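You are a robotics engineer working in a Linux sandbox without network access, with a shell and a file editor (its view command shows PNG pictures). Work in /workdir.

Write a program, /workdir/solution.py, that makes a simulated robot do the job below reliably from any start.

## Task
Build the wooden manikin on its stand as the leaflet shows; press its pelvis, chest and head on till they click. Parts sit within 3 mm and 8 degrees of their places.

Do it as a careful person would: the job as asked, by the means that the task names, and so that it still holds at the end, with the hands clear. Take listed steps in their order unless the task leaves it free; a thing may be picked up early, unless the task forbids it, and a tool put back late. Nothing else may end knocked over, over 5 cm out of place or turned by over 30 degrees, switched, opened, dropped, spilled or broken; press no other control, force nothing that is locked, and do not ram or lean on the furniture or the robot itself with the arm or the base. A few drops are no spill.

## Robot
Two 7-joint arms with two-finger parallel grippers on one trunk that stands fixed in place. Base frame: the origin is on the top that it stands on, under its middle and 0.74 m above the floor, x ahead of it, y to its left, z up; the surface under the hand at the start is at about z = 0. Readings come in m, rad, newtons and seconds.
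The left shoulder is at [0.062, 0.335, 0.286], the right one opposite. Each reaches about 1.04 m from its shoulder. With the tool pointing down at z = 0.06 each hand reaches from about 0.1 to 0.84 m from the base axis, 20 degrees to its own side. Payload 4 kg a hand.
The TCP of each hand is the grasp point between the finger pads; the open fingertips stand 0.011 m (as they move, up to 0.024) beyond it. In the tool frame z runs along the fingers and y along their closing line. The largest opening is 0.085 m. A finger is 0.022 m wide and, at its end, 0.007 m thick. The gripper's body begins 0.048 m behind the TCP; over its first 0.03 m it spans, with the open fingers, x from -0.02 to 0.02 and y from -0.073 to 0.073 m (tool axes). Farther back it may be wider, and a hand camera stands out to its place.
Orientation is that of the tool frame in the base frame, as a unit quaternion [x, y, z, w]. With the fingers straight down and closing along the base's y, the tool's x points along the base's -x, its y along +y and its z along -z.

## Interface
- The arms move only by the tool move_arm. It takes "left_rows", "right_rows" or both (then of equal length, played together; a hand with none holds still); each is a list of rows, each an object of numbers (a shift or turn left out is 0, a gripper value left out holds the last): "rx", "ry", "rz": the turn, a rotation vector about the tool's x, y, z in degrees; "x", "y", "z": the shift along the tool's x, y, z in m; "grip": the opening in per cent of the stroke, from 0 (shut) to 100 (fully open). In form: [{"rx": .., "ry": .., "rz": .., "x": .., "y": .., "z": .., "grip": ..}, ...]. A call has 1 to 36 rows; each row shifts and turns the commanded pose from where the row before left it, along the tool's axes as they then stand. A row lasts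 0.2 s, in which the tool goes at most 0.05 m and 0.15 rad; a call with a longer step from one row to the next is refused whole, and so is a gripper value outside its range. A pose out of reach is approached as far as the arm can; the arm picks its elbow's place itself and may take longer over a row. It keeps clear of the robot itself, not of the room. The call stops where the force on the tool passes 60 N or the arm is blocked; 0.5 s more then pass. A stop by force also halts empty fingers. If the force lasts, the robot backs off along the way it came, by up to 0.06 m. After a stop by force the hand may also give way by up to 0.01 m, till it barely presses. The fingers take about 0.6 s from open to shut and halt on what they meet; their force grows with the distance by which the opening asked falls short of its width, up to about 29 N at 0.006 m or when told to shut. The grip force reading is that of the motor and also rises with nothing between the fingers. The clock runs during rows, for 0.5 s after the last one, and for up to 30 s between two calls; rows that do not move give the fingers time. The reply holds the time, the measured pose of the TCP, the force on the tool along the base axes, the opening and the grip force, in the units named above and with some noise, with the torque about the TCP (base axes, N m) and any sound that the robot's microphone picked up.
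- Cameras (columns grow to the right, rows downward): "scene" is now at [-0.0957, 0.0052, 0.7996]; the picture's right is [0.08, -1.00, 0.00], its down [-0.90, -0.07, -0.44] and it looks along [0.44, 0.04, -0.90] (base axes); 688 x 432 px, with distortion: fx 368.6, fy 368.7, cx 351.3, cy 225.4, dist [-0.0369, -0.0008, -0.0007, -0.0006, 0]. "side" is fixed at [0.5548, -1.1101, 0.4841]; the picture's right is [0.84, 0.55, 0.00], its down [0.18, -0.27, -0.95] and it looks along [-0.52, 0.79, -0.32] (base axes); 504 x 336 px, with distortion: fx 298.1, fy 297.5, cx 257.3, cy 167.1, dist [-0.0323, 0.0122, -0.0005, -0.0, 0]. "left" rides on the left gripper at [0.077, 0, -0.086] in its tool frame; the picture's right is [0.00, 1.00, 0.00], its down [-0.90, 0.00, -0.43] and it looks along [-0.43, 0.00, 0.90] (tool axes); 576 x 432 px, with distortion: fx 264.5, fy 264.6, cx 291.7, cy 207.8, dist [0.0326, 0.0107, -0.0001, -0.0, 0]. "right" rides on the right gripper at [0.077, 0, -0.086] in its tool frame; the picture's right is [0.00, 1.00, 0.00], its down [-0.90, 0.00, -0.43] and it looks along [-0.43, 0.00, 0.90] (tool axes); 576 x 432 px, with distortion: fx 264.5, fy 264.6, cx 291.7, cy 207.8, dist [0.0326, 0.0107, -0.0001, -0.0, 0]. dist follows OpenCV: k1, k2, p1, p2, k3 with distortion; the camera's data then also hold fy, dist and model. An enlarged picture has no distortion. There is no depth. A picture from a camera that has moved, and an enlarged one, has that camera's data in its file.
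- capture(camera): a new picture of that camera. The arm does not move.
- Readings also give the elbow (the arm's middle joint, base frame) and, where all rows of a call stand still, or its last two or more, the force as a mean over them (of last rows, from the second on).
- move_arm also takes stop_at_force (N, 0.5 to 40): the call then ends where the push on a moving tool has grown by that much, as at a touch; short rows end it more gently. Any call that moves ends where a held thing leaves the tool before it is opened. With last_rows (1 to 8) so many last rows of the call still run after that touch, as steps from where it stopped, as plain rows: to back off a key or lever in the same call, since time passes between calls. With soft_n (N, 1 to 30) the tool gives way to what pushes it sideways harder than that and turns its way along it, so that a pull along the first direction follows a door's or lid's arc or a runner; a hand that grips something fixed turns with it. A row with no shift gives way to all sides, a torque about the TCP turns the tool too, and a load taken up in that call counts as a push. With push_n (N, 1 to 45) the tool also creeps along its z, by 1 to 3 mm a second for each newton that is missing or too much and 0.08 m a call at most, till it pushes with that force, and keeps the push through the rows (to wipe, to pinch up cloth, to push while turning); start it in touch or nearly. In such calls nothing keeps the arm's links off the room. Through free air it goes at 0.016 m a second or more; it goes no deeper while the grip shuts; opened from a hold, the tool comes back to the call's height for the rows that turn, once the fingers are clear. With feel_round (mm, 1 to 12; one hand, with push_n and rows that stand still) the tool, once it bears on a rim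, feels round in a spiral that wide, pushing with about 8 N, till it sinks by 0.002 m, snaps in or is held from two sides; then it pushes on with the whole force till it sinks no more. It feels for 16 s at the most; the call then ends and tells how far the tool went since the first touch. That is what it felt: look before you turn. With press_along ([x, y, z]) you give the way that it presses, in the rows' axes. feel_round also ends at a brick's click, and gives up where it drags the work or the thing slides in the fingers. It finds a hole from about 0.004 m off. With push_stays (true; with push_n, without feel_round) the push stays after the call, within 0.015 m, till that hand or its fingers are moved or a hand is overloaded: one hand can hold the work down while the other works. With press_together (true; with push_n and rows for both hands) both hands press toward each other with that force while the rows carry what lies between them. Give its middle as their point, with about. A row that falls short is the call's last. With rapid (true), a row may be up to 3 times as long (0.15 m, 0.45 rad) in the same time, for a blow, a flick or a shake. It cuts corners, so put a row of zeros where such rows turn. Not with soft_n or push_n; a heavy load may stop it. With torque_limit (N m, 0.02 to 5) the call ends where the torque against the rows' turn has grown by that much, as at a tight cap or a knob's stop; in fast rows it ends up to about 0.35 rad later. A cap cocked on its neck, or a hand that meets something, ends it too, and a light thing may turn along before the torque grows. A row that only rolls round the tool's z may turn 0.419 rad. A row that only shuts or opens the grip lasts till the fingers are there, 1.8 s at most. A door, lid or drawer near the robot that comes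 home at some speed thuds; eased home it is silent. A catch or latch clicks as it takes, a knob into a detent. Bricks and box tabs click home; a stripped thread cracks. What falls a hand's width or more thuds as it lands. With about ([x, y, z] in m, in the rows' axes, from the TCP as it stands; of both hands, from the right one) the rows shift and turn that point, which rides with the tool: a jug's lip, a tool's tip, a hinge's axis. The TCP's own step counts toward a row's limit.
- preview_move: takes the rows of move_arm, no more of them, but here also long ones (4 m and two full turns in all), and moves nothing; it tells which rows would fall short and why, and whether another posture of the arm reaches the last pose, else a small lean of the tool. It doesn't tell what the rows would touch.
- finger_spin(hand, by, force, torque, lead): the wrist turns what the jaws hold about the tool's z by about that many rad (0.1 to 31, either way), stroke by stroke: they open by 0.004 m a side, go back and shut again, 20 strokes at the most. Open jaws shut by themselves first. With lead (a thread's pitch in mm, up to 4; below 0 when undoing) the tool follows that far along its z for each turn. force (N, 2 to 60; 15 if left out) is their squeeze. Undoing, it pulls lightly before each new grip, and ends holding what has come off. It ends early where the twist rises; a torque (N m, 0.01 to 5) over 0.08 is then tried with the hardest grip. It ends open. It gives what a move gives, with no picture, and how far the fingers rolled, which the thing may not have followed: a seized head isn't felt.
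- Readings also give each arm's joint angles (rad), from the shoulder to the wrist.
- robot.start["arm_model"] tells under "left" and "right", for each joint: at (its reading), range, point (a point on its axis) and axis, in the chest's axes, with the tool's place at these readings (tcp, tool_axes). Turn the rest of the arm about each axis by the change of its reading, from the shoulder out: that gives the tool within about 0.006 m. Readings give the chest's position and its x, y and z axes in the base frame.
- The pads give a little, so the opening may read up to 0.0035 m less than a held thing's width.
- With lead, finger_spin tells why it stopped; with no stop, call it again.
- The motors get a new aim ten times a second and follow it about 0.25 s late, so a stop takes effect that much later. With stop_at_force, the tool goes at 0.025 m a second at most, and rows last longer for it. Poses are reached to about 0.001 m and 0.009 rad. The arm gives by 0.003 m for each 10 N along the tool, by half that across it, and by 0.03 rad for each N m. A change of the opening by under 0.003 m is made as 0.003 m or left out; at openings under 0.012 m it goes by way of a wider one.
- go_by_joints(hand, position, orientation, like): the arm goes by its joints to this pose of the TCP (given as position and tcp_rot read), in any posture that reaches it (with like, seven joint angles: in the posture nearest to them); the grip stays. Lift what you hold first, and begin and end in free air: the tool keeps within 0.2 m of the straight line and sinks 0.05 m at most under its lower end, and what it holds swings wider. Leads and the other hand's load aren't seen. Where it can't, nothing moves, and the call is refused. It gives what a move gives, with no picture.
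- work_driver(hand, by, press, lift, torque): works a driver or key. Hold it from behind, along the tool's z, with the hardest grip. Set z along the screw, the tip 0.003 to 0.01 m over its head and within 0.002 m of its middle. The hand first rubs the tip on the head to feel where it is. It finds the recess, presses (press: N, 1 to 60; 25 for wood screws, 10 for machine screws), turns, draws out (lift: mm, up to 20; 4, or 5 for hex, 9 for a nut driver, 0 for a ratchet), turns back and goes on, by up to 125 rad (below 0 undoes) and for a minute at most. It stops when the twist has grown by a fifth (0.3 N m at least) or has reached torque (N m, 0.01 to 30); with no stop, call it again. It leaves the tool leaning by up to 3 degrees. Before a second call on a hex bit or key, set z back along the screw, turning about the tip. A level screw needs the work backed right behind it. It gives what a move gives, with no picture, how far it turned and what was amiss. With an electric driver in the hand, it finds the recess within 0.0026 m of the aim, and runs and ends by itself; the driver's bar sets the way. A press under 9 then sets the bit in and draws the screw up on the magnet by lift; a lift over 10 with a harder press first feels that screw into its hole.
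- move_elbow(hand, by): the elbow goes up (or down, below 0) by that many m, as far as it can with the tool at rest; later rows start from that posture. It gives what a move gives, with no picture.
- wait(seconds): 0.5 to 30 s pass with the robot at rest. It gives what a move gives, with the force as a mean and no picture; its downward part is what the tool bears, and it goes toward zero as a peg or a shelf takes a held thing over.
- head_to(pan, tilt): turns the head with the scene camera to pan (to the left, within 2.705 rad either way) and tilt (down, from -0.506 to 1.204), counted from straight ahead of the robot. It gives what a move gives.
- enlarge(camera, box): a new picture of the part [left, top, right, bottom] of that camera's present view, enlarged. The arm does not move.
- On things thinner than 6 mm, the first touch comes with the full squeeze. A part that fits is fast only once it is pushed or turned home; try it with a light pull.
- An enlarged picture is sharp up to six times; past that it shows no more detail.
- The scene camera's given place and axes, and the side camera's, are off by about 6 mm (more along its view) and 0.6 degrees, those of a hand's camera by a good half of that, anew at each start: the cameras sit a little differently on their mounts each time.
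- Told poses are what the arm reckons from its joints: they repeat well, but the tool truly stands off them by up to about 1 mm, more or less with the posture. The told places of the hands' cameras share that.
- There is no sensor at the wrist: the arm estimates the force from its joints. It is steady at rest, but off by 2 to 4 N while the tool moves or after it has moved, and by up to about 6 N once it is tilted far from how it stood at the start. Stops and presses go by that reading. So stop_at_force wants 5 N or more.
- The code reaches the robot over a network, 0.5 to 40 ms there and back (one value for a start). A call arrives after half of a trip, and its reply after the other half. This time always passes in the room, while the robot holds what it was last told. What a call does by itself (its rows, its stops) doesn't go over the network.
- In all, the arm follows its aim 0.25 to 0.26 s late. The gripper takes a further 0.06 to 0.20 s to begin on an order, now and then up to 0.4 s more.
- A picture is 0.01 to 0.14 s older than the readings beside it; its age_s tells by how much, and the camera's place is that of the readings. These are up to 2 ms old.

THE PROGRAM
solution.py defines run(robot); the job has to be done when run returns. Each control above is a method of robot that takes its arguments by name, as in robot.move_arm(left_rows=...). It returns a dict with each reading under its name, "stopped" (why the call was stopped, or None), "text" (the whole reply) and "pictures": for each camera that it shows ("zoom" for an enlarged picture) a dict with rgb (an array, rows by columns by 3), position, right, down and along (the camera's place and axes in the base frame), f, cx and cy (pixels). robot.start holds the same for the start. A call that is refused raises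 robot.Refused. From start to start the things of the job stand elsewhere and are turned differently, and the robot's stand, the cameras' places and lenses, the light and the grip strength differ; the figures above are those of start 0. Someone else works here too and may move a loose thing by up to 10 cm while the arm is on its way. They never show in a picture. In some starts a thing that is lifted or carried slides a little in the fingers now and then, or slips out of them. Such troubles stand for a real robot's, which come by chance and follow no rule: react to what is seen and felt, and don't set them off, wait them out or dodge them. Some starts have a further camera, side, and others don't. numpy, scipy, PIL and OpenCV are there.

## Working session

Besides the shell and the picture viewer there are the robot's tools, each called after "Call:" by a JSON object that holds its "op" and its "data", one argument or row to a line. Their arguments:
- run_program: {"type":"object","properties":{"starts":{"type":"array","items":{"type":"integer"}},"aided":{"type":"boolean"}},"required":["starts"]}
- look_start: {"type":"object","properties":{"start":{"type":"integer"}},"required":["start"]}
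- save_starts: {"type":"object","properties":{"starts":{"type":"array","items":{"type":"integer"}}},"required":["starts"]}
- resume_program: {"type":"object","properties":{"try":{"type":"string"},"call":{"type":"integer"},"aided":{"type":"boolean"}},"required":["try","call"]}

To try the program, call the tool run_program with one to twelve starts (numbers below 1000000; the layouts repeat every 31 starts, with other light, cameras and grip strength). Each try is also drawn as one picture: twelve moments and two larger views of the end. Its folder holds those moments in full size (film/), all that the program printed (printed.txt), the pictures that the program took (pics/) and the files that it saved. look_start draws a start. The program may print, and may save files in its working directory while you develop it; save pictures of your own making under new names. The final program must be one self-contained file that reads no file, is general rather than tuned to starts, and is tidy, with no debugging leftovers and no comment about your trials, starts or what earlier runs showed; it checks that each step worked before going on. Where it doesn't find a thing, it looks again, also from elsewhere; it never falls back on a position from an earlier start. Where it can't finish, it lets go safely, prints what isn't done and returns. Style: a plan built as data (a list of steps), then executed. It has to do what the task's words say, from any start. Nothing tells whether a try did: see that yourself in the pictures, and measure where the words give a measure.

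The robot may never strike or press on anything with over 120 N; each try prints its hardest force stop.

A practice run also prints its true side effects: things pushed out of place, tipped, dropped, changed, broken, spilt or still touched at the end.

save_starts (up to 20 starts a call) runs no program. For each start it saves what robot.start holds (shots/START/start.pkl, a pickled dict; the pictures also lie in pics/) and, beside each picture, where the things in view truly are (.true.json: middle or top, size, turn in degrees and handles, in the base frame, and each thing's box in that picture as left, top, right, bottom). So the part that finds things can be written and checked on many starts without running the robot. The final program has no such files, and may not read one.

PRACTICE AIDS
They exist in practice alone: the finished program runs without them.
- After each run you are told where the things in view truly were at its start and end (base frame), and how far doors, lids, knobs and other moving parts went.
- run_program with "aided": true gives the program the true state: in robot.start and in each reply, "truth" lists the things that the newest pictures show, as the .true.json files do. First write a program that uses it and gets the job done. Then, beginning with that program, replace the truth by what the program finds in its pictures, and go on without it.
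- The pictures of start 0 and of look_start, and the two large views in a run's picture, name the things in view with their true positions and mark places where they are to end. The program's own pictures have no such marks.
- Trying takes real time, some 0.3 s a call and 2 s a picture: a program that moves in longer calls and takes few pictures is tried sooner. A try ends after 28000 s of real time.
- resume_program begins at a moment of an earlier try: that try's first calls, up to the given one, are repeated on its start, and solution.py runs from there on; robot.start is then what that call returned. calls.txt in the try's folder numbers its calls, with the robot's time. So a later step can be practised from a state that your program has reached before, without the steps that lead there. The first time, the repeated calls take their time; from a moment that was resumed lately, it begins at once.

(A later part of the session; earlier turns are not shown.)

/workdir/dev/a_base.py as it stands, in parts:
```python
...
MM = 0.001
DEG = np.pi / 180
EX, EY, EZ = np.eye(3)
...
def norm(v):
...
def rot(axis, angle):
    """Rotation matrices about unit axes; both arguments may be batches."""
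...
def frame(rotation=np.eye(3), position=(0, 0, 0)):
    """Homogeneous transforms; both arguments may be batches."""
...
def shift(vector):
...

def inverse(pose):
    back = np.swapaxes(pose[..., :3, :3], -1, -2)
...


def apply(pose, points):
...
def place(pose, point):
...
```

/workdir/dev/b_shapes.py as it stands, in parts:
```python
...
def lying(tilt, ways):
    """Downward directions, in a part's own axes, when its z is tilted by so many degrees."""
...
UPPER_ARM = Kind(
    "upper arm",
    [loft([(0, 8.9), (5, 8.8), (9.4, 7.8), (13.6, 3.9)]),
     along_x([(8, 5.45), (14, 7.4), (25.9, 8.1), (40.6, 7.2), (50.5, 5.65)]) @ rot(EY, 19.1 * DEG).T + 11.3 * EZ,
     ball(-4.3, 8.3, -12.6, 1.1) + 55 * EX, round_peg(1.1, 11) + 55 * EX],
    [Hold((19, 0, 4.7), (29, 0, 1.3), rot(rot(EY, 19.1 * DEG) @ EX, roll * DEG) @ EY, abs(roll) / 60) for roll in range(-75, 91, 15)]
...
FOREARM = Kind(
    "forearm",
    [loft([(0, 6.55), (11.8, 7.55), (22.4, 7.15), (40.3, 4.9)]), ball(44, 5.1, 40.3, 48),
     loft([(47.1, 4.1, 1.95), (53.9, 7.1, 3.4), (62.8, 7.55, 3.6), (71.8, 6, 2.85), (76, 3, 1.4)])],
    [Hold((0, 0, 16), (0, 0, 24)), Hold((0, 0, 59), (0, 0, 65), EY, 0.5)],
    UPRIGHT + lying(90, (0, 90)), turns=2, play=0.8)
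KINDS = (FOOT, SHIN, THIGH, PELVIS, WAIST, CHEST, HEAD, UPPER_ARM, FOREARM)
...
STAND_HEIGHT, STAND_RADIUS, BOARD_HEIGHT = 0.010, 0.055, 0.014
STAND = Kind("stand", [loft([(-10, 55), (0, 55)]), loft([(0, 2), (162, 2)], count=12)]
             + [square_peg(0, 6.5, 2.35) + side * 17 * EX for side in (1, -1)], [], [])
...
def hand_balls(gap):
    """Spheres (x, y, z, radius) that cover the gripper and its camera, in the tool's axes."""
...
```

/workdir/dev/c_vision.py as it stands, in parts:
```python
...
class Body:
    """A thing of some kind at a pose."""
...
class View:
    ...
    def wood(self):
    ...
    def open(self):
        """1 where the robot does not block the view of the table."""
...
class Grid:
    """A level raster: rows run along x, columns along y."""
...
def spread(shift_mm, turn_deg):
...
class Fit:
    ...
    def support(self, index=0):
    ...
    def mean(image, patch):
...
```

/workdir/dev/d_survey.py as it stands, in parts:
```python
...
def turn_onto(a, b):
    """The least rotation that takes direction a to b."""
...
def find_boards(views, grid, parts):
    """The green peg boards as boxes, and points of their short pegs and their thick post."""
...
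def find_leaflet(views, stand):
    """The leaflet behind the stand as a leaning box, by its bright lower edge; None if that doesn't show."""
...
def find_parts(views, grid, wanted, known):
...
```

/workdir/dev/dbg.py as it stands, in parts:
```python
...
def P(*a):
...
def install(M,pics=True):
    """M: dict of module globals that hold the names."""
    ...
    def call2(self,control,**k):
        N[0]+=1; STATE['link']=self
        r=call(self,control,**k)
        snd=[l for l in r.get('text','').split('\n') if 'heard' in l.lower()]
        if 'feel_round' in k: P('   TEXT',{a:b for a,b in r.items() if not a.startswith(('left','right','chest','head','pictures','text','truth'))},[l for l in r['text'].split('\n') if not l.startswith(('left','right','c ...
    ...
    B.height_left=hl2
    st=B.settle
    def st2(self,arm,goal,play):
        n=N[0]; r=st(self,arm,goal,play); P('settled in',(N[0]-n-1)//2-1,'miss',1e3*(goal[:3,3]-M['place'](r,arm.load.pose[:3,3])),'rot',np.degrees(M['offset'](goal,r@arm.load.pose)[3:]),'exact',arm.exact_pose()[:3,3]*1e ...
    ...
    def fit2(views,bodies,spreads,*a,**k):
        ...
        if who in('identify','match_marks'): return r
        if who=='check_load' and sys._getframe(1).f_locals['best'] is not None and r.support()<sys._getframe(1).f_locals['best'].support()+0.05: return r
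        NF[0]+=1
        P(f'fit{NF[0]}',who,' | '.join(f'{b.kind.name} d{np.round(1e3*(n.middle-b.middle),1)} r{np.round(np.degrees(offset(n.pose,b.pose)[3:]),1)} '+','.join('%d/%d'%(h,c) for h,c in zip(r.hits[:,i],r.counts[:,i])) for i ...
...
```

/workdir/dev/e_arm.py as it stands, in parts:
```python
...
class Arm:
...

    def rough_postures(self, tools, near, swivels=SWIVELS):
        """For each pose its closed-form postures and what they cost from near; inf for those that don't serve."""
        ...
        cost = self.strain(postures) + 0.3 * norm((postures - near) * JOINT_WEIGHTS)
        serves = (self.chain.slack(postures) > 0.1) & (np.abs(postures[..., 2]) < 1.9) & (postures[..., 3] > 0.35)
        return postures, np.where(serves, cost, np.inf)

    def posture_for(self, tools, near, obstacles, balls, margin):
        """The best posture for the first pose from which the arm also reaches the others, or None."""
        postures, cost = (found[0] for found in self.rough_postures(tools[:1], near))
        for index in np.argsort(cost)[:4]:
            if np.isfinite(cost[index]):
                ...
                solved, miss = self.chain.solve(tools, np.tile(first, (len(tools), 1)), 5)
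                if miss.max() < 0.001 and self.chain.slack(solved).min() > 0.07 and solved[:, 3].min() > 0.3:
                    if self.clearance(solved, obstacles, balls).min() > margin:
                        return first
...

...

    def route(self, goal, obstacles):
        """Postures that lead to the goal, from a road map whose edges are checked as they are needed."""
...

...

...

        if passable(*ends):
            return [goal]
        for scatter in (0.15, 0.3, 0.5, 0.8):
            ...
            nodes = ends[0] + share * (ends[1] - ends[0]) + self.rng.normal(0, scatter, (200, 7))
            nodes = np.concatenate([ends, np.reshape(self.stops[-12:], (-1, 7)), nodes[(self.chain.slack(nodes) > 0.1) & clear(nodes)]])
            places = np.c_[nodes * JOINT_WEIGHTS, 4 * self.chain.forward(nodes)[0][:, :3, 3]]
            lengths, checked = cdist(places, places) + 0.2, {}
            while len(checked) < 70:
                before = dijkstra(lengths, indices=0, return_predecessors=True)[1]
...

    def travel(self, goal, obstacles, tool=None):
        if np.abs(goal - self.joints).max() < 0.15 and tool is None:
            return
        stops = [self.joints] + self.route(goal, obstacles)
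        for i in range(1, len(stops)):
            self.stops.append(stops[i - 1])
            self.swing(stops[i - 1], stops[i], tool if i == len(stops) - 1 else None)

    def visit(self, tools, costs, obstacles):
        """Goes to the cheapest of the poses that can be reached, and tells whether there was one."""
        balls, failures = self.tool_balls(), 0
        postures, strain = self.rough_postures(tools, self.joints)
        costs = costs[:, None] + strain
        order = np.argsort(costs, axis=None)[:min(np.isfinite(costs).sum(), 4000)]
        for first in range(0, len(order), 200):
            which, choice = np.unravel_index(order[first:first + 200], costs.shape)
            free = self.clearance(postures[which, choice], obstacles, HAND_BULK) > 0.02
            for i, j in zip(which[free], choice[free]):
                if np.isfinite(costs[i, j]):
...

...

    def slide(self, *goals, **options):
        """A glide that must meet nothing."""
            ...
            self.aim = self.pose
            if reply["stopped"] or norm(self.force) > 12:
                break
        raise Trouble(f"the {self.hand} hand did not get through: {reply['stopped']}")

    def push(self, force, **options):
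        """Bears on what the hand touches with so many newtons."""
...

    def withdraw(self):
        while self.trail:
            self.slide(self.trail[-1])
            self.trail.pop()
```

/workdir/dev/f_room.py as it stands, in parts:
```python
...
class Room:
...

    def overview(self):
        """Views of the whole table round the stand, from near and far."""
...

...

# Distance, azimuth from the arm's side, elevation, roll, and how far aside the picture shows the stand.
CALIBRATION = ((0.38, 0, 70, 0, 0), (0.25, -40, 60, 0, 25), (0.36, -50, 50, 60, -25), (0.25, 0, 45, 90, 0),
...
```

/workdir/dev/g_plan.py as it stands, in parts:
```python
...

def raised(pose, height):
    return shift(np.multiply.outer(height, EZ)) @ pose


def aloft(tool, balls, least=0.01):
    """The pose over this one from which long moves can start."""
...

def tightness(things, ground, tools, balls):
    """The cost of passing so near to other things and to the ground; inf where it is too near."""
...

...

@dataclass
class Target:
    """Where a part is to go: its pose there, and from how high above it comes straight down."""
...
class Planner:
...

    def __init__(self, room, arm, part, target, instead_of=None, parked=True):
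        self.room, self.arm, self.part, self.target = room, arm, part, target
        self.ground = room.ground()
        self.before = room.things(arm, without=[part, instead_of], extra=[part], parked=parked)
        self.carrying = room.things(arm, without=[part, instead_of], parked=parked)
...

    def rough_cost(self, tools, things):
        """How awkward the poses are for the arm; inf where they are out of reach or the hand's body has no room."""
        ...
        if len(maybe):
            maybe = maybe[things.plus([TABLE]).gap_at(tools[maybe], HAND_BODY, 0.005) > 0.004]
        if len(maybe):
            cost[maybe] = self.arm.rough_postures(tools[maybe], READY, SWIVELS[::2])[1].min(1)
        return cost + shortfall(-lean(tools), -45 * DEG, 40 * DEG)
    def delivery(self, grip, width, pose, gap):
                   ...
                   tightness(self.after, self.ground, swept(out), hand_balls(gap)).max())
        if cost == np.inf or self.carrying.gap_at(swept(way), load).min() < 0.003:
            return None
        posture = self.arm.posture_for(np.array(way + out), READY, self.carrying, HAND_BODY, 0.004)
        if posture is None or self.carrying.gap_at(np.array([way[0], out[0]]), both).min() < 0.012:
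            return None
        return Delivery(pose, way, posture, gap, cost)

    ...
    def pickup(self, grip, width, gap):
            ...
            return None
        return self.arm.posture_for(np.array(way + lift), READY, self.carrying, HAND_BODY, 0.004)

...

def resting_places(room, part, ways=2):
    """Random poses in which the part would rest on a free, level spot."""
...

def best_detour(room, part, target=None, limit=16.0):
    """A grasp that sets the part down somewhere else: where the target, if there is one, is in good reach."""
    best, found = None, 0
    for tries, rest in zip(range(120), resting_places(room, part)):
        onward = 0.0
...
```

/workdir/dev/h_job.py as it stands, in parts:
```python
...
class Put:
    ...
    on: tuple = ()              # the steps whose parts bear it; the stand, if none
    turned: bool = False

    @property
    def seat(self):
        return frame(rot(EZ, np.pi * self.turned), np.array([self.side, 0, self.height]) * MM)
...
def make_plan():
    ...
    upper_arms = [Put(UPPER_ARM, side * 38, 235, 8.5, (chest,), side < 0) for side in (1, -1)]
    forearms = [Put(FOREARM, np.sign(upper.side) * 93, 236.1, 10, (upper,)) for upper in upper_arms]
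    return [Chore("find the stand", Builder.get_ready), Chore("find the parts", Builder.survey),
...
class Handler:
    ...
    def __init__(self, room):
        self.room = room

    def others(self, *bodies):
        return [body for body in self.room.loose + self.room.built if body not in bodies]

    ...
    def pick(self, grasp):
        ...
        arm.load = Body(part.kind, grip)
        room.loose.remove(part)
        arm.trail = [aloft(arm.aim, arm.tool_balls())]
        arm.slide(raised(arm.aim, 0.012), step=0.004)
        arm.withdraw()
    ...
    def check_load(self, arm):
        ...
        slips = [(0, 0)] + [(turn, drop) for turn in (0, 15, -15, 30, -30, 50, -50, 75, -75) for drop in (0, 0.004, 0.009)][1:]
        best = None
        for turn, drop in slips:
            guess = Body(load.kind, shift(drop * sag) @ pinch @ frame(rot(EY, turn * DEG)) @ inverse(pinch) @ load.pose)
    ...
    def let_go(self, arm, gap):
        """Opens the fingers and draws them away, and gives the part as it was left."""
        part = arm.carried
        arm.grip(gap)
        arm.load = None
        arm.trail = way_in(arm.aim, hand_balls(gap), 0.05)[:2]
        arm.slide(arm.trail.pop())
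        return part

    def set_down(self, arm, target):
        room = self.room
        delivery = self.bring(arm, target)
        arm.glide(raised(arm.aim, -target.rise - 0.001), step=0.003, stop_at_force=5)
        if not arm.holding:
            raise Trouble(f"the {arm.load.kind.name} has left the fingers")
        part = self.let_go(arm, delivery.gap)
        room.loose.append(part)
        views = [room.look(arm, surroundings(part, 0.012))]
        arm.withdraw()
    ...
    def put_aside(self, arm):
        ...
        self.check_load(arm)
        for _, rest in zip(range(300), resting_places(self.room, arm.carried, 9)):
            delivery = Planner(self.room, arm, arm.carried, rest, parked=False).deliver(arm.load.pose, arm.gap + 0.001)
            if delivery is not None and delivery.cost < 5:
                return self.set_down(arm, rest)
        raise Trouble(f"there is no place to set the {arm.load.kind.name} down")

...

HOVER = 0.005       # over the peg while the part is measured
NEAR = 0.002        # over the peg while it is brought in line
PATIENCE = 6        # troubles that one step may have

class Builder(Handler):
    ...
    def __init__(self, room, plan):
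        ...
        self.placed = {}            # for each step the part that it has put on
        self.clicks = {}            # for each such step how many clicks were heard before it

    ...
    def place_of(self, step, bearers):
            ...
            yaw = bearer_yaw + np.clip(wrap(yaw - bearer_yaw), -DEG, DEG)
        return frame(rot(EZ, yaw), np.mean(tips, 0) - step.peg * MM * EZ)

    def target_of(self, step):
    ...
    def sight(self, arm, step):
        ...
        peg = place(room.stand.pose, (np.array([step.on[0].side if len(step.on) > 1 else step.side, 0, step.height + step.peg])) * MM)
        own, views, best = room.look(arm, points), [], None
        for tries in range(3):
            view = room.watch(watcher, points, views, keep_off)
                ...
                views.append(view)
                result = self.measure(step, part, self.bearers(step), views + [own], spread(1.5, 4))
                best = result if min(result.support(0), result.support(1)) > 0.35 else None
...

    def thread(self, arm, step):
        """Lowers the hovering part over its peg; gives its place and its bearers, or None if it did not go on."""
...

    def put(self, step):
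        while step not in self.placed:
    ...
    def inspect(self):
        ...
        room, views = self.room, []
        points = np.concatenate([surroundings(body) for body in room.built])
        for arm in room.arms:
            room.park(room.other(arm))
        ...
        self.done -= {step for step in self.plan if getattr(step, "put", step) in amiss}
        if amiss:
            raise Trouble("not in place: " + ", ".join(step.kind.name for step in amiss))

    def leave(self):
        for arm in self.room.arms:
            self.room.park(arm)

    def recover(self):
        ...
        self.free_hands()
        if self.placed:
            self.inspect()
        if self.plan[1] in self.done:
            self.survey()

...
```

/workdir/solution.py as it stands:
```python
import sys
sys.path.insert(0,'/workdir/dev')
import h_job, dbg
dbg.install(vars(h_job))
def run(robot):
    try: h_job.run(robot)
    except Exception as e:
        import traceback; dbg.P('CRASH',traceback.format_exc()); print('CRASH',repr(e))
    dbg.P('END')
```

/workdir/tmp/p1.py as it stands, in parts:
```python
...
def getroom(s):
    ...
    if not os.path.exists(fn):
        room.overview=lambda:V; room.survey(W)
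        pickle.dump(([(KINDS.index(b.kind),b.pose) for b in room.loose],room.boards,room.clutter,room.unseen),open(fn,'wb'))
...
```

View /workdir/tmp/m.png

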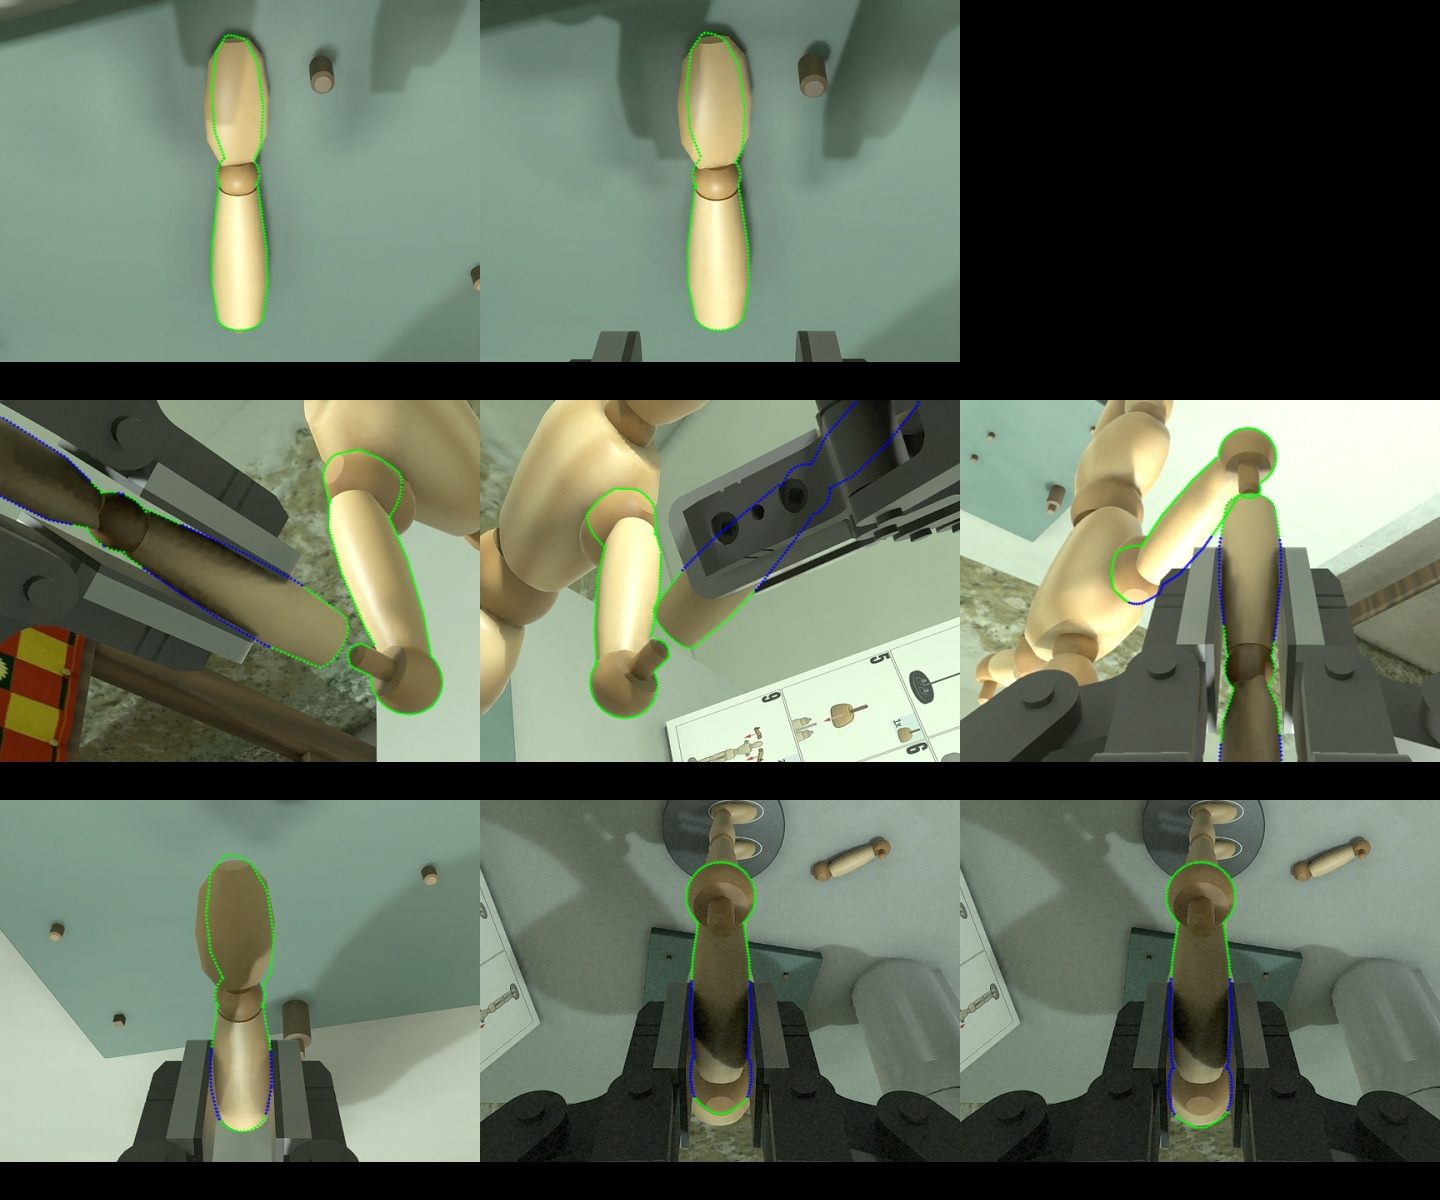

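```bash
cd /workdir/dev; python - <<'E'
def sub(s,a,b,n=1):
    assert s.count(a)>=1,a
    return s.replace(a,b)
s=open('b_shapes.py').read()
s=sub(s,"UPRIGHT + lying(90, (0, 90)), turns=2","UPRIGHT + lying(90, (0, 45, 90, 135)), turns=2")
open('b_shapes.py','w').write(s)

s=open('e_arm.py').read()
s=sub(s,'''    def rough_postures(self, tools, near, swivels=SWIVELS):''','''    def rough_postures(self, tools, near, swivels=SWIVELS, slack=0.1):''')
s=sub(s,"(self.chain.slack(postures) > 0.1) & (np.abs","(self.chain.slack(postures) > slack) & (np.abs")
s=sub(s,'''    def posture_for(self, tools, near, obstacles, balls, margin):
        """The best posture for the first pose from which the arm also reaches the others, or None."""
        postures, cost = (found[0] for found in self.rough_postures(tools[:1], near))
''','''    def posture_for(self, tools, obstacles, margin, slack):
        """The best posture for the first pose from which the arm also reaches the others, or None."""
        postures, cost = (found[0] for found in self.rough_postures(tools[:1], READY, slack=slack))
''')
s=sub(s,"self.chain.slack(solved).min() > 0.07 and","self.chain.slack(solved).min() > 0.7 * slack and")
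s=sub(s,"self.clearance(solved, obstacles, balls).min() > margin","self.clearance(solved, obstacles, HAND_BODY).min() > margin")
s=sub(s,'''    def route(self, goal, obstacles):''','''    def route(self, goal, obstacles, direct=True):''')
s=sub(s,"        if passable(*ends):\n","        if direct and passable(*ends):\n")
s=sub(s,'''            nodes = np.concatenate([ends, np.reshape(self.stops[-12:], (-1, 7)), nodes[(self.chain.slack(nodes) > 0.1) & clear(nodes)]])
''','''            nodes = np.concatenate([np.reshape(self.stops[-12:] * direct, (-1, 7)), nodes])
            nodes = np.concatenate([ends, nodes[(self.chain.slack(nodes) > 0.06) & clear(nodes)]])
''')
s=sub(s,"            lengths, checked = cdist(places, places) + 0.2, {}\n","            lengths, checked = cdist(places, places) + 0.2, {(0, 1): False}\n")
a=s.index("    def travel(self"); b=s.index("    def visit(self")
s=s[:a]+'''    def travel(self, goal, obstacles, tool=None):
        """Goes to a posture through free air; where the robot refuses a leg of the way, it tries another way."""
        if np.abs(goal - self.joints).max() < 0.15 and tool is None:
            return
        for tries in range(5):
            stops = [self.joints] + self.route(goal, obstacles, direct=tries == 0)
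            try:
                for i in range(1, len(stops)):
                    self.stops.append(stops[i - 1])
                    self.swing(stops[i - 1], stops[i], tool if i == len(stops) - 1 else None)
                return
            except NoWay:
                higher = raised(self.aim, 0.04)
                if obstacles.gap_at(higher, self.tool_balls()) > 0.02:
                    self.slide(higher, tolerance=0.05)
        raise NoWay(f"the {self.hand} arm finds no way")

'''+s[b:]
s=sub(s,'''    def slide(self, *goals, **options):''','''    def slide(self, *goals, tolerance=0.003, **options):''')
s=sub(s,'''            if reply["stopped"] or norm(self.force) > 12:
                break
        raise Trouble(f"the {self.hand} hand did not get through: {reply['stopped']}")
''','''            if reply["stopped"] or norm(self.force) > 12:
                raise Trouble(f"the {self.hand} hand was stopped: {reply['stopped']}")
        if norm(self.pose[:3, 3] - goals[-1][:3, 3]) > tolerance:
            raise Trouble(f"the {self.hand} hand falls short of its goal")
''')
s=sub(s,"            self.slide(self.trail[-1])\n","            self.slide(self.trail[-1], tolerance=0.03)\n")
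open('e_arm.py','w').write(s)

s=open('a_base.py').read()
s=sub(s,'''def inverse(pose):''','''def raised(pose, height):
    return shift(np.multiply.outer(height, EZ)) @ pose


def inverse(pose):''')
open('a_base.py','w').write(s)

s=open('g_plan.py').read()
s=sub(s,'''def raised(pose, height):
    return shift(np.multiply.outer(height, EZ)) @ pose


''','')
a=s.index("def tightness("); b=s.index("@dataclass\nclass Target")
s=s[:a]+s[b:]
s=sub(s,'''    def __init__(self, room, arm, part, target, instead_of=None, parked=True):
        self.room, self.arm, self.part, self.target = room, arm, part, target
        self.ground = room.ground()
''','''    def __init__(self, room, arm, part, target, instead_of=None, ease=0.0):
        self.room, self.arm, self.part, self.target = room, arm, part, target
        self.ease = ease * 0.002            # how much of the usual margins may be used up,
        self.slack = 0.1 - 0.05 * ease      # in the room and in the joints
        self.ground = room.ground()
''')
s=s.replace("parked=parked","parked=True")
s=sub(s,'''    def rough_cost(self, tools, things):''','''    def tightness(self, things, tools, balls):
        """The cost of passing so near to other things and to the ground; inf where it is too near."""
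        free, height = things.gap_at(tools, balls, 0.007), self.ground.gap_at(tools, balls, 0.003)
        cost = shortfall(free, 0.007, 0.003) + shortfall(height, 0.003, 0.002)
        return np.where(np.minimum(free, height) > 0.001 - self.ease, cost, np.inf)

    def best_opening(self, things, tools, widths):
        """For each pose the opening that leaves the most room, and its cost."""
        gaps, costs = np.zeros(len(tools)), np.full(len(tools), np.inf)
        open_ones = np.arange(len(tools))
        for room in (0.0025, 0.0045, 0.007):
            if len(open_ones):
                cost = self.tightness(things, tools[open_ones], np.array([hand_balls(width + 2 * room) for width in widths[open_ones]]))
                better = cost < costs[open_ones]
                open_ones = open_ones[better]
                gaps[open_ones], costs[open_ones] = widths[open_ones] + 2 * room, cost[better]
        return gaps, costs

    def rough_cost(self, tools, things):''')
import re
s=re.sub(r"(?<![\w.])tightness\((self\.\w+), self\.ground, ",r"self.tightness(\1, ",s)
s=re.sub(r"(?<![\w.])best_opening\((self\.\w+), self\.ground, ",r"self.best_opening(\1, ",s)
s=sub(s,"HAND_BODY, 0.005) > 0.004]","HAND_BODY, 0.005) > 0.004 - self.ease]")
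s=sub(s,"READY, SWIVELS[::2])[1]","READY, SWIVELS[::2], self.slack)[1]")
s=sub(s,"self.carrying.gap_at(swept(way), load).min() < 0.003:","self.carrying.gap_at(swept(way), load).min() < 0.003 - self.ease:")
s=sub(s,"np.array(way + out), READY, self.carrying, HAND_BODY, 0.004)","np.array(way + out), self.carrying, 0.004 - self.ease, self.slack)")
s=sub(s,"np.array(way + lift), READY, self.carrying, HAND_BODY, 0.004)","np.array(way + lift), self.carrying, 0.004 - self.ease, self.slack)")
s=sub(s,"both).min() < 0.012:\n            return None\n        return Delivery","both).min() < 0.012 - 2 * self.ease:\n            return None\n        return Delivery")
a=s.index("def resting_places("); b=s.index("def best_detour")
s=s[:a]+'''def resting_places(room, part, downs):
    """Random poses in which the part would rest on a free, level spot, with one of these directions down."""
    kind, things = part.kind, room.things(room.arms[0], without=[part], parked=True)
    centre = room.stand.pose[:2, 3]
    for _ in range(2000):
        spot = room.rng.uniform((0.14, centre[1] - 0.4), (0.45, centre[1] + 0.33))
        beyond = min([(np.abs(place(inverse(pose), (*spot, 0))[:2]) - half[:2]).max() for pose, half in room.boards], default=1)
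        if abs(beyond) > kind.radius and norm(spot - centre) > 0.12:
            turn = rot(EZ, room.rng.uniform(0, 2 * np.pi)) @ turn_onto(downs[room.rng.integers(len(downs))], -EZ)
            height = BOARD_HEIGHT * (beyond < 0) - ((kind.corners - kind.middle) @ turn[2]).min()
            pose = frame(turn, np.r_[spot, height] - turn @ kind.middle)
            if things.gap_at(pose, kind.balls) > 0.015:
                yield Target(pose, 0.008, symmetries(kind) if kind.turns or turn[2, 2] > 0.999 else np.eye(4)[None])


'''+s[b:]
s=sub(s,"resting_places(room, part)):","resting_places(room, part, part.kind.rests[:2] + [-part.pose[2, :3]])):")
open('g_plan.py','w').write(s)

s=open('h_job.py').read()
s=sub(s,'''    turned: bool = False

''','''    turned: bool = False
    drop: float = 0.6           # how far over its seat it is let go

''')
s=sub(s,"236.1, 10, (upper,))","236.1, 10, (upper,), drop=2.0)")
s=sub(s,'''        self.room = room

    def others''','''        self.room = room
        self.lay = None             # the downward direction, in its own axes, of the part last taken

    def others''')
s=sub(s,"        room.loose.remove(part)\n","        room.loose.remove(part)\n        self.lay = -part.pose[2, :3]\n")
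a=s.index("        best = None\n        for turn, drop in slips"); b=s.index("    def set_down(self")
s=s[:a]+'''        best, most = None, 0
        for i, (turn, drop) in enumerate(slips):
            guess = Body(load.kind, shift(drop * sag) @ pinch @ frame(rot(EY, turn * DEG)) @ inverse(pinch) @ load.pose)
            result = fit([view], [guess], [spread((1.5, 1, 1.5), (3, 8, 3))], reach=0.003, rounds=6)
            if result.hits.sum() * result.support() > 1.1 * most:
                best, most = result, result.hits.sum() * result.support()
            if best and best.support() > (0.9 if i < 2 else 0.6):
                break
        if best and best.support() > 0.45 and best.hits.sum() > 20:
            arm.load = best.bodies[0]

    def delivery(self, arm, target):
        """How the held part gets to the target, if need be with thinner margins than were planned; or None."""
        found = (Planner(self.room, arm, arm.carried, target, ease=ease).deliver(arm.load.pose, arm.gap + 0.001) for ease in (0, 1))
        return next(filter(None, found), None)

    def bring(self, arm, target):
        """Carries the part till it hovers over the target, and gives the delivery."""
        for _ in range(5):
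            load, delivery = arm.load, self.delivery(arm, target)
            if delivery is None:
                break
            arm.travel(delivery.posture, self.room.airspace(arm), delivery.way[0])
            arm.enter(delivery.way[1])
            self.check_load(arm)
            if norm(apply(arm.load.pose, load.kind.core) - apply(load.pose, load.kind.core)).max() < 0.003:
                arm.enter(delivery.way[2])
                return delivery
            arm.withdraw()
        raise Trouble(f"the {arm.load.kind.name} cannot be brought to its place as it is held")

    def let_go(self, arm, gap):
        """Opens the fingers, and lays the hand's way out."""
        arm.grip(gap)
        arm.load = None
        arm.trail = way_in(arm.aim, hand_balls(gap), 0.05)[:2]

'''+s[b:]
s=sub(s,'''        arm.glide(raised(arm.aim, -target.rise - 0.001), step=0.003, stop_at_force=5)
''','''        lowest = delivery.pose @ inverse(arm.load.pose)
        arm.glide(raised(lowest, max(-0.0003, 0.0005 - room.ground().gap_at(lowest, hand_balls(delivery.gap)))), step=0.002, stop_at_force=5)
''')
s=sub(s,'''        part = self.let_go(arm, delivery.gap)
        room.loose.append(part)
''','''        part = arm.carried
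        room.loose.append(part)
        self.let_go(arm, delivery.gap)
        arm.withdraw(1)
''')
s=sub(s,'''        for _, rest in zip(range(300), resting_places(self.room, arm.carried, 9)):
            delivery = Planner(self.room, arm, arm.carried, rest, parked=False).deliver(arm.load.pose, arm.gap + 0.001)
            if delivery is not None and delivery.cost < 5:
                return self.set_down(arm, rest)
''','''        part = arm.carried
        for downs, lift, limit in (([self.lay], 0, 3), (part.kind.rests, 0, 5), ([self.lay], 0.003, 9), (part.kind.rests, 0.008, 20)):
            for _, rest in zip(range(100), resting_places(self.room, part, downs)):
                rest = Target(raised(rest.pose, lift), rest.rise, symmetries(part.kind))
                delivery = self.delivery(arm, rest)
                if delivery is not None and delivery.cost < limit:
                    return self.set_down(arm, rest)
''')
s=sub(s,'''        return frame(rot(EZ, yaw), np.mean(tips, 0) - step.peg * MM * EZ)
''','''        lean = turn_onto(EZ, bearers[0].pose[:3, 2]) if bearers[0].kind is UPPER_ARM else np.eye(3)
        return frame(lean @ rot(EZ, yaw), np.mean(tips, 0)) @ shift(-step.peg * MM * EZ)
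''')
s=sub(s,'''        own, views, best = room.look(arm, points), [], None
''','''        views, best = [], None
''')
s=sub(s,"views + [own], spread(1.5, 4))","views + [room.look(arm, points)], spread((1.5, 1.5, 2.5), 4))")
a=s.index("    def thread(self"); b=s.index("    def put(self")
s=s[:a]+'''    def thread(self, arm, step, feeling):
        """Lowers the hovering part over its peg; gives its place and its bearers, or None if it did not go on."""
        part, *bearers = self.sight(arm, step).bodies
        arm.load = Body(step.kind, inverse(arm.pose) @ part.pose)
        home = self.place_of(step, bearers)
        home = frame(rot(EZ, yaw_of(part.pose)), home[:3, 3]) if step.kind.turns == 0 else nearest_twin(home, step.kind, part.pose)
        now = self.settle(arm, home @ shift((step.peg * MM + NEAR) * EZ), step.kind.play)
        left = place(now, arm.load.pose[:3, 3])[2] - home[2, 3]
        arm.trail.append(raised(arm.aim, HOVER - NEAR))
        for height in (step.peg * MM - ENTRY, step.drop * MM):
            if left > height + 0.0005:
                arm.glide(shift((height - left) * home[:3, 2]) @ arm.aim, step=0.003, stop_at_force=6)
                left = self.height_left(arm, step, bearers)
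            if left > height + 0.0022 and feeling and arm.force[2] > 4:
                arm.push(8, feel_round=2, press_along=(-arm.pose[2, :3]).tolist())
                left = self.height_left(arm, step, bearers)
            if left > height + 0.0022:
                arm.withdraw(1)
                return None
        return Body(step.kind, home), bearers

    def seat(self, arm, step, target):
        room = self.room
        self.clicks[step] = room.link.clicks
        delivery = self.bring(arm, target)
        threaded = next(filter(None, (self.thread(arm, step, tries and step.kind is not FOREARM) for tries in range(4))), None)
        if threaded is None:
            raise Trouble(f"the {step.kind.name} does not go on its peg")
        part, bearers = threaded
        self.note(step, part)
        self.let_go(arm, delivery.gap)
        arm.withdraw(1)
        seen = self.measure(step, part, bearers, [room.look(each, self.joint_points(step, part)) for each in room.arms], spread((0.5, 0.5, 2), 2))
        if seen.support() < 0.4:
            raise Trouble(f"the {step.kind.name} did not stay on its peg")
        part.pose = nearest_twin(seen.bodies[0].pose, step.kind, room.stand.pose @ step.seat)
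        for body, fitted in zip(self.bearers(step), seen.bodies[1:]):
            if body.kind is not STAND:
                body.pose = fitted.pose
        room.make_way(arm)
        arm.withdraw()

    def note(self, step, part):
        """Takes note that the step's part is on."""
        part.pose = nearest_twin(part.pose, step.kind, self.room.stand.pose @ step.seat)
        self.placed[step] = part
        self.room.built.append(part)

'''+s[b:]
s=sub(s,"PATIENCE = 6 ","ENTRY = 0.0035      # how far the peg is in when that is first checked\nPATIENCE = 6 ")
s=sub(s,"HOVER = 0.005 ","HOVER = 0.007 ")
s=sub(s,'''        points = np.concatenate([surroundings(body) for body in room.built])
''','''        due = [step for step in self.pending()[:1] if step in self.clicks and step not in self.placed]
        due = {step: Body(step.kind, self.target_of(step).pose) for step in due}
        if not room.built and not due:
            return
        points = np.concatenate([surroundings(body) for body in room.built + list(due.values())])
''')
s=sub(s,'''        if amiss:
            raise Trouble("not in place: " + ", ".join(step.kind.name for step in amiss))
''','''        if amiss:
            raise Trouble("not in place: " + ", ".join(step.kind.name for step in amiss))
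        for step, part in due.items():
            result = fit(views, [part], [spread(2, 3)], room.built, 0.003)
            if result.support() > 0.6 and result.hits.sum() > 30 and norm(result.bodies[0].middle - part.middle) < 0.004:
                self.note(step, result.bodies[0])
''')
s=sub(s,'''        if self.placed:
            self.inspect()
        if self.plan[1] in self.done:
''','''        self.inspect()
        if self.plan[0] in self.done:
''')
s=sub(s,"self.clicks = {}            # for each such step how many clicks were heard before it","self.clicks = {}            # for each step that was begun how many clicks were heard before it")
open('h_job.py','w').write(s)

s=open('e_arm.py').read()
s=sub(s,'''    def withdraw(self):
        while self.trail:
''','''    def withdraw(self, legs=None):
        """Retraces the trail, or so many legs of it."""
        for _ in range(legs or len(self.trail)):
''')
open('e_arm.py','w').write(s)

s=open('f_room.py').read()
a=s.index("    def overview(self"); b=s.index("# Distance, azimuth")
s=s[:a]+'''    def overview(self, scatter):
        """Views of the whole table round the stand, from near and far."""
        views = []
        y = self.stand.pose[1, 3]
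        for ahead, left in OVERVIEW + self.rng.normal(0, scatter, (len(OVERVIEW), 2)):
            arm = self.arms[bool(y + left < 0)]
            self.park(self.other(arm))
            if self.peer(arm, np.array([ahead, y + left, 0.49 + 2 * scatter]), np.array([0.25, y + 0.9 * left, 0])):
                views += [self.look(arm, box=box) for box in arm.camera.halves()]
        return views

    def survey(self, wanted):
        """Finds the parts that lie about, and what stands round them; while some are missing, it looks again from elsewhere."""
        y, views = self.stand.pose[1, 3], []
        for scatter, more in ((0, 0), (0.05, 0.12)):
            views += self.overview(scatter)
            grid = Grid((0.04 - more, y - 0.47 - more), (0.52 + more / 2, y + 0.42), 0.002)
            self.loose, wood = find_parts(views, grid, wanted, self.built)
            if len(self.loose) == len(wanted):
                break
        self.boards, pegs = find_boards(views, grid, self.loose + self.built)
        self.clutter = np.concatenate([wood[(wood[:, 1] < y + 0.38) & (wood[:, 0] > 0.03)], pegs])
        leaflet = find_leaflet(views, self.stand)
        self.unseen = [self.unseen[-1] if leaflet is None else leaflet]


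'''+s[b:]
open('f_room.py','w').write(s)

s=open('dbg.py').read()
s=sub(s,"        if who=='check_load' and sys._getframe(1).f_locals['best'] is not None and r.support()<sys._getframe(1).f_locals['best'].support()+0.05: return r\n","        if who=='check_load' and r.support()*r.hits.sum()<=1.1*sys._getframe(1).f_locals['most']: return r\n")
s=sub(s,"        r=call(self,control,**k)\n","""        try: r=call(self,control,**k)
        except Exception as e:
            P('  > REFUSED',control,e,{a:(np.array(b) if isinstance(b,list) and not a.endswith('rows') else '') for a,b in k.items()},k.get('hand'),np.array(self.state.get(str(k.get('hand'))+'_joint angles')),np.array(self.state.get(str(k.get('hand'))+'_position'))); raise
        odd=[l for l in r.get('text','').split('\\n') if not l.startswith(('left_','right_','chest','head','t:','heard','stopped'))] if control in('move_arm','go_by_joints') else []
        if odd: P('   ODD',odd)
""")
s=sub(s,"    st=B.settle\n","""    H=M['Handler']; cl=H.check_load
    def cl2(self,arm):
        a=arm.load; cl(self,arm); b=arm.load; R=arm.pose[:3,:3]
        d=1e3*R@(b.middle-a.middle); r=np.degrees(M['offset'](b.pose,a.pose)[3:])
        if np.linalg.norm(d)>1.5 or np.linalg.norm(r)>4: P('SLID',a.kind.name,d,r)
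    H.check_load=cl2
    R=M['Room']; sv=R.survey; ov=R.overview; got=[]
    def ov2(self,*a):
        v=ov(self,*a); got.extend(v); return v
    def sv2(self,wanted):
        got.clear(); sv(self,wanted); P('found',len(self.loose),'of',len(wanted),'views',len(got),[k.name for k in set(wanted) if wanted.count(k)>sum(b.kind is k for b in self.loose)])
        K=M['KINDS']; STATE['ns']=STATE.get('ns',0)+1
        pickle.dump(dict(views=[dict(rgb=v.rgb,f=v.focal,cx=v.centre[0],cy=v.centre[1],pose=v.pose,tint=v.tint,screens=v.screens) for v in got] if STATE['ns']>1 else [],stand=self.stand.pose,
          wanted=[K.index(k) for k in wanted],loose=[(K.index(b.kind),b.pose) for b in self.loose],built=[(K.index(b.kind),b.pose) for b in self.built],boards=self.boards,clutter=self.clutter,unseen=self.unseen,furniture=self.furniture),open('sv%d.pkl'%STATE['ns'],'wb'))
    R.survey=sv2; R.overview=ov2
    st=B.settle
""")
open('dbg.py','w').write(s)
E
cd ..; python -c "import solution"; python -m pyflakes --version; cd tmp; sed -i 's/room.overview=lambda:V/room.overview=lambda s:V/' p1.py; python p1.py 2 3; df -h /workdir | tail -1; du -sh ../runs/014_start1
```

```text
2 29s foot*:r4.9/25p^ foot:r4.5/58 shin*:r7.3/48 uppe*:r4.4/38^
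3 6s ches*:l3.0/10
/dev/vda        252G  2.9G   79G   4% /
123M	../runs/014_start1
python3.13: No module named pyflakes
```

```bash
cd /workdir; cat > dev/build.py <<'E'
import re,sys,shutil
parts=[]
for n in 'a_base b_shapes c_vision d_survey e_arm f_room g_plan h_job'.split():
    s=open(f'/workdir/dev/{n}.py').read()
    parts.append(re.sub(r'^from [a-h]_\w+ import \*\n+','',s).rstrip('\n')+'\n')
full='\n\n'.join(parts)
open('/workdir/dev/full.py','w').write(full)
if sys.argv[1:]==['final']: open('/workdir/solution.py','w').write(full)
else: open('/workdir/solution.py','w').write('''import sys
sys.path.insert(0,'/workdir/dev')
import full, dbg
dbg.install(vars(full))
full.print=lambda *a: dbg.P('PRINT',*a)
def run(robot):
    try: full.run(robot)
    except Exception as e:
        import traceback; dbg.P('CRASH',traceback.format_exc()); print('CRASH',repr(e))
    dbg.P('END')
''')
print(full.count('\n'),'lines')
E
python dev/build.py; python -c "import solution"
```

```text
2057 lines
```

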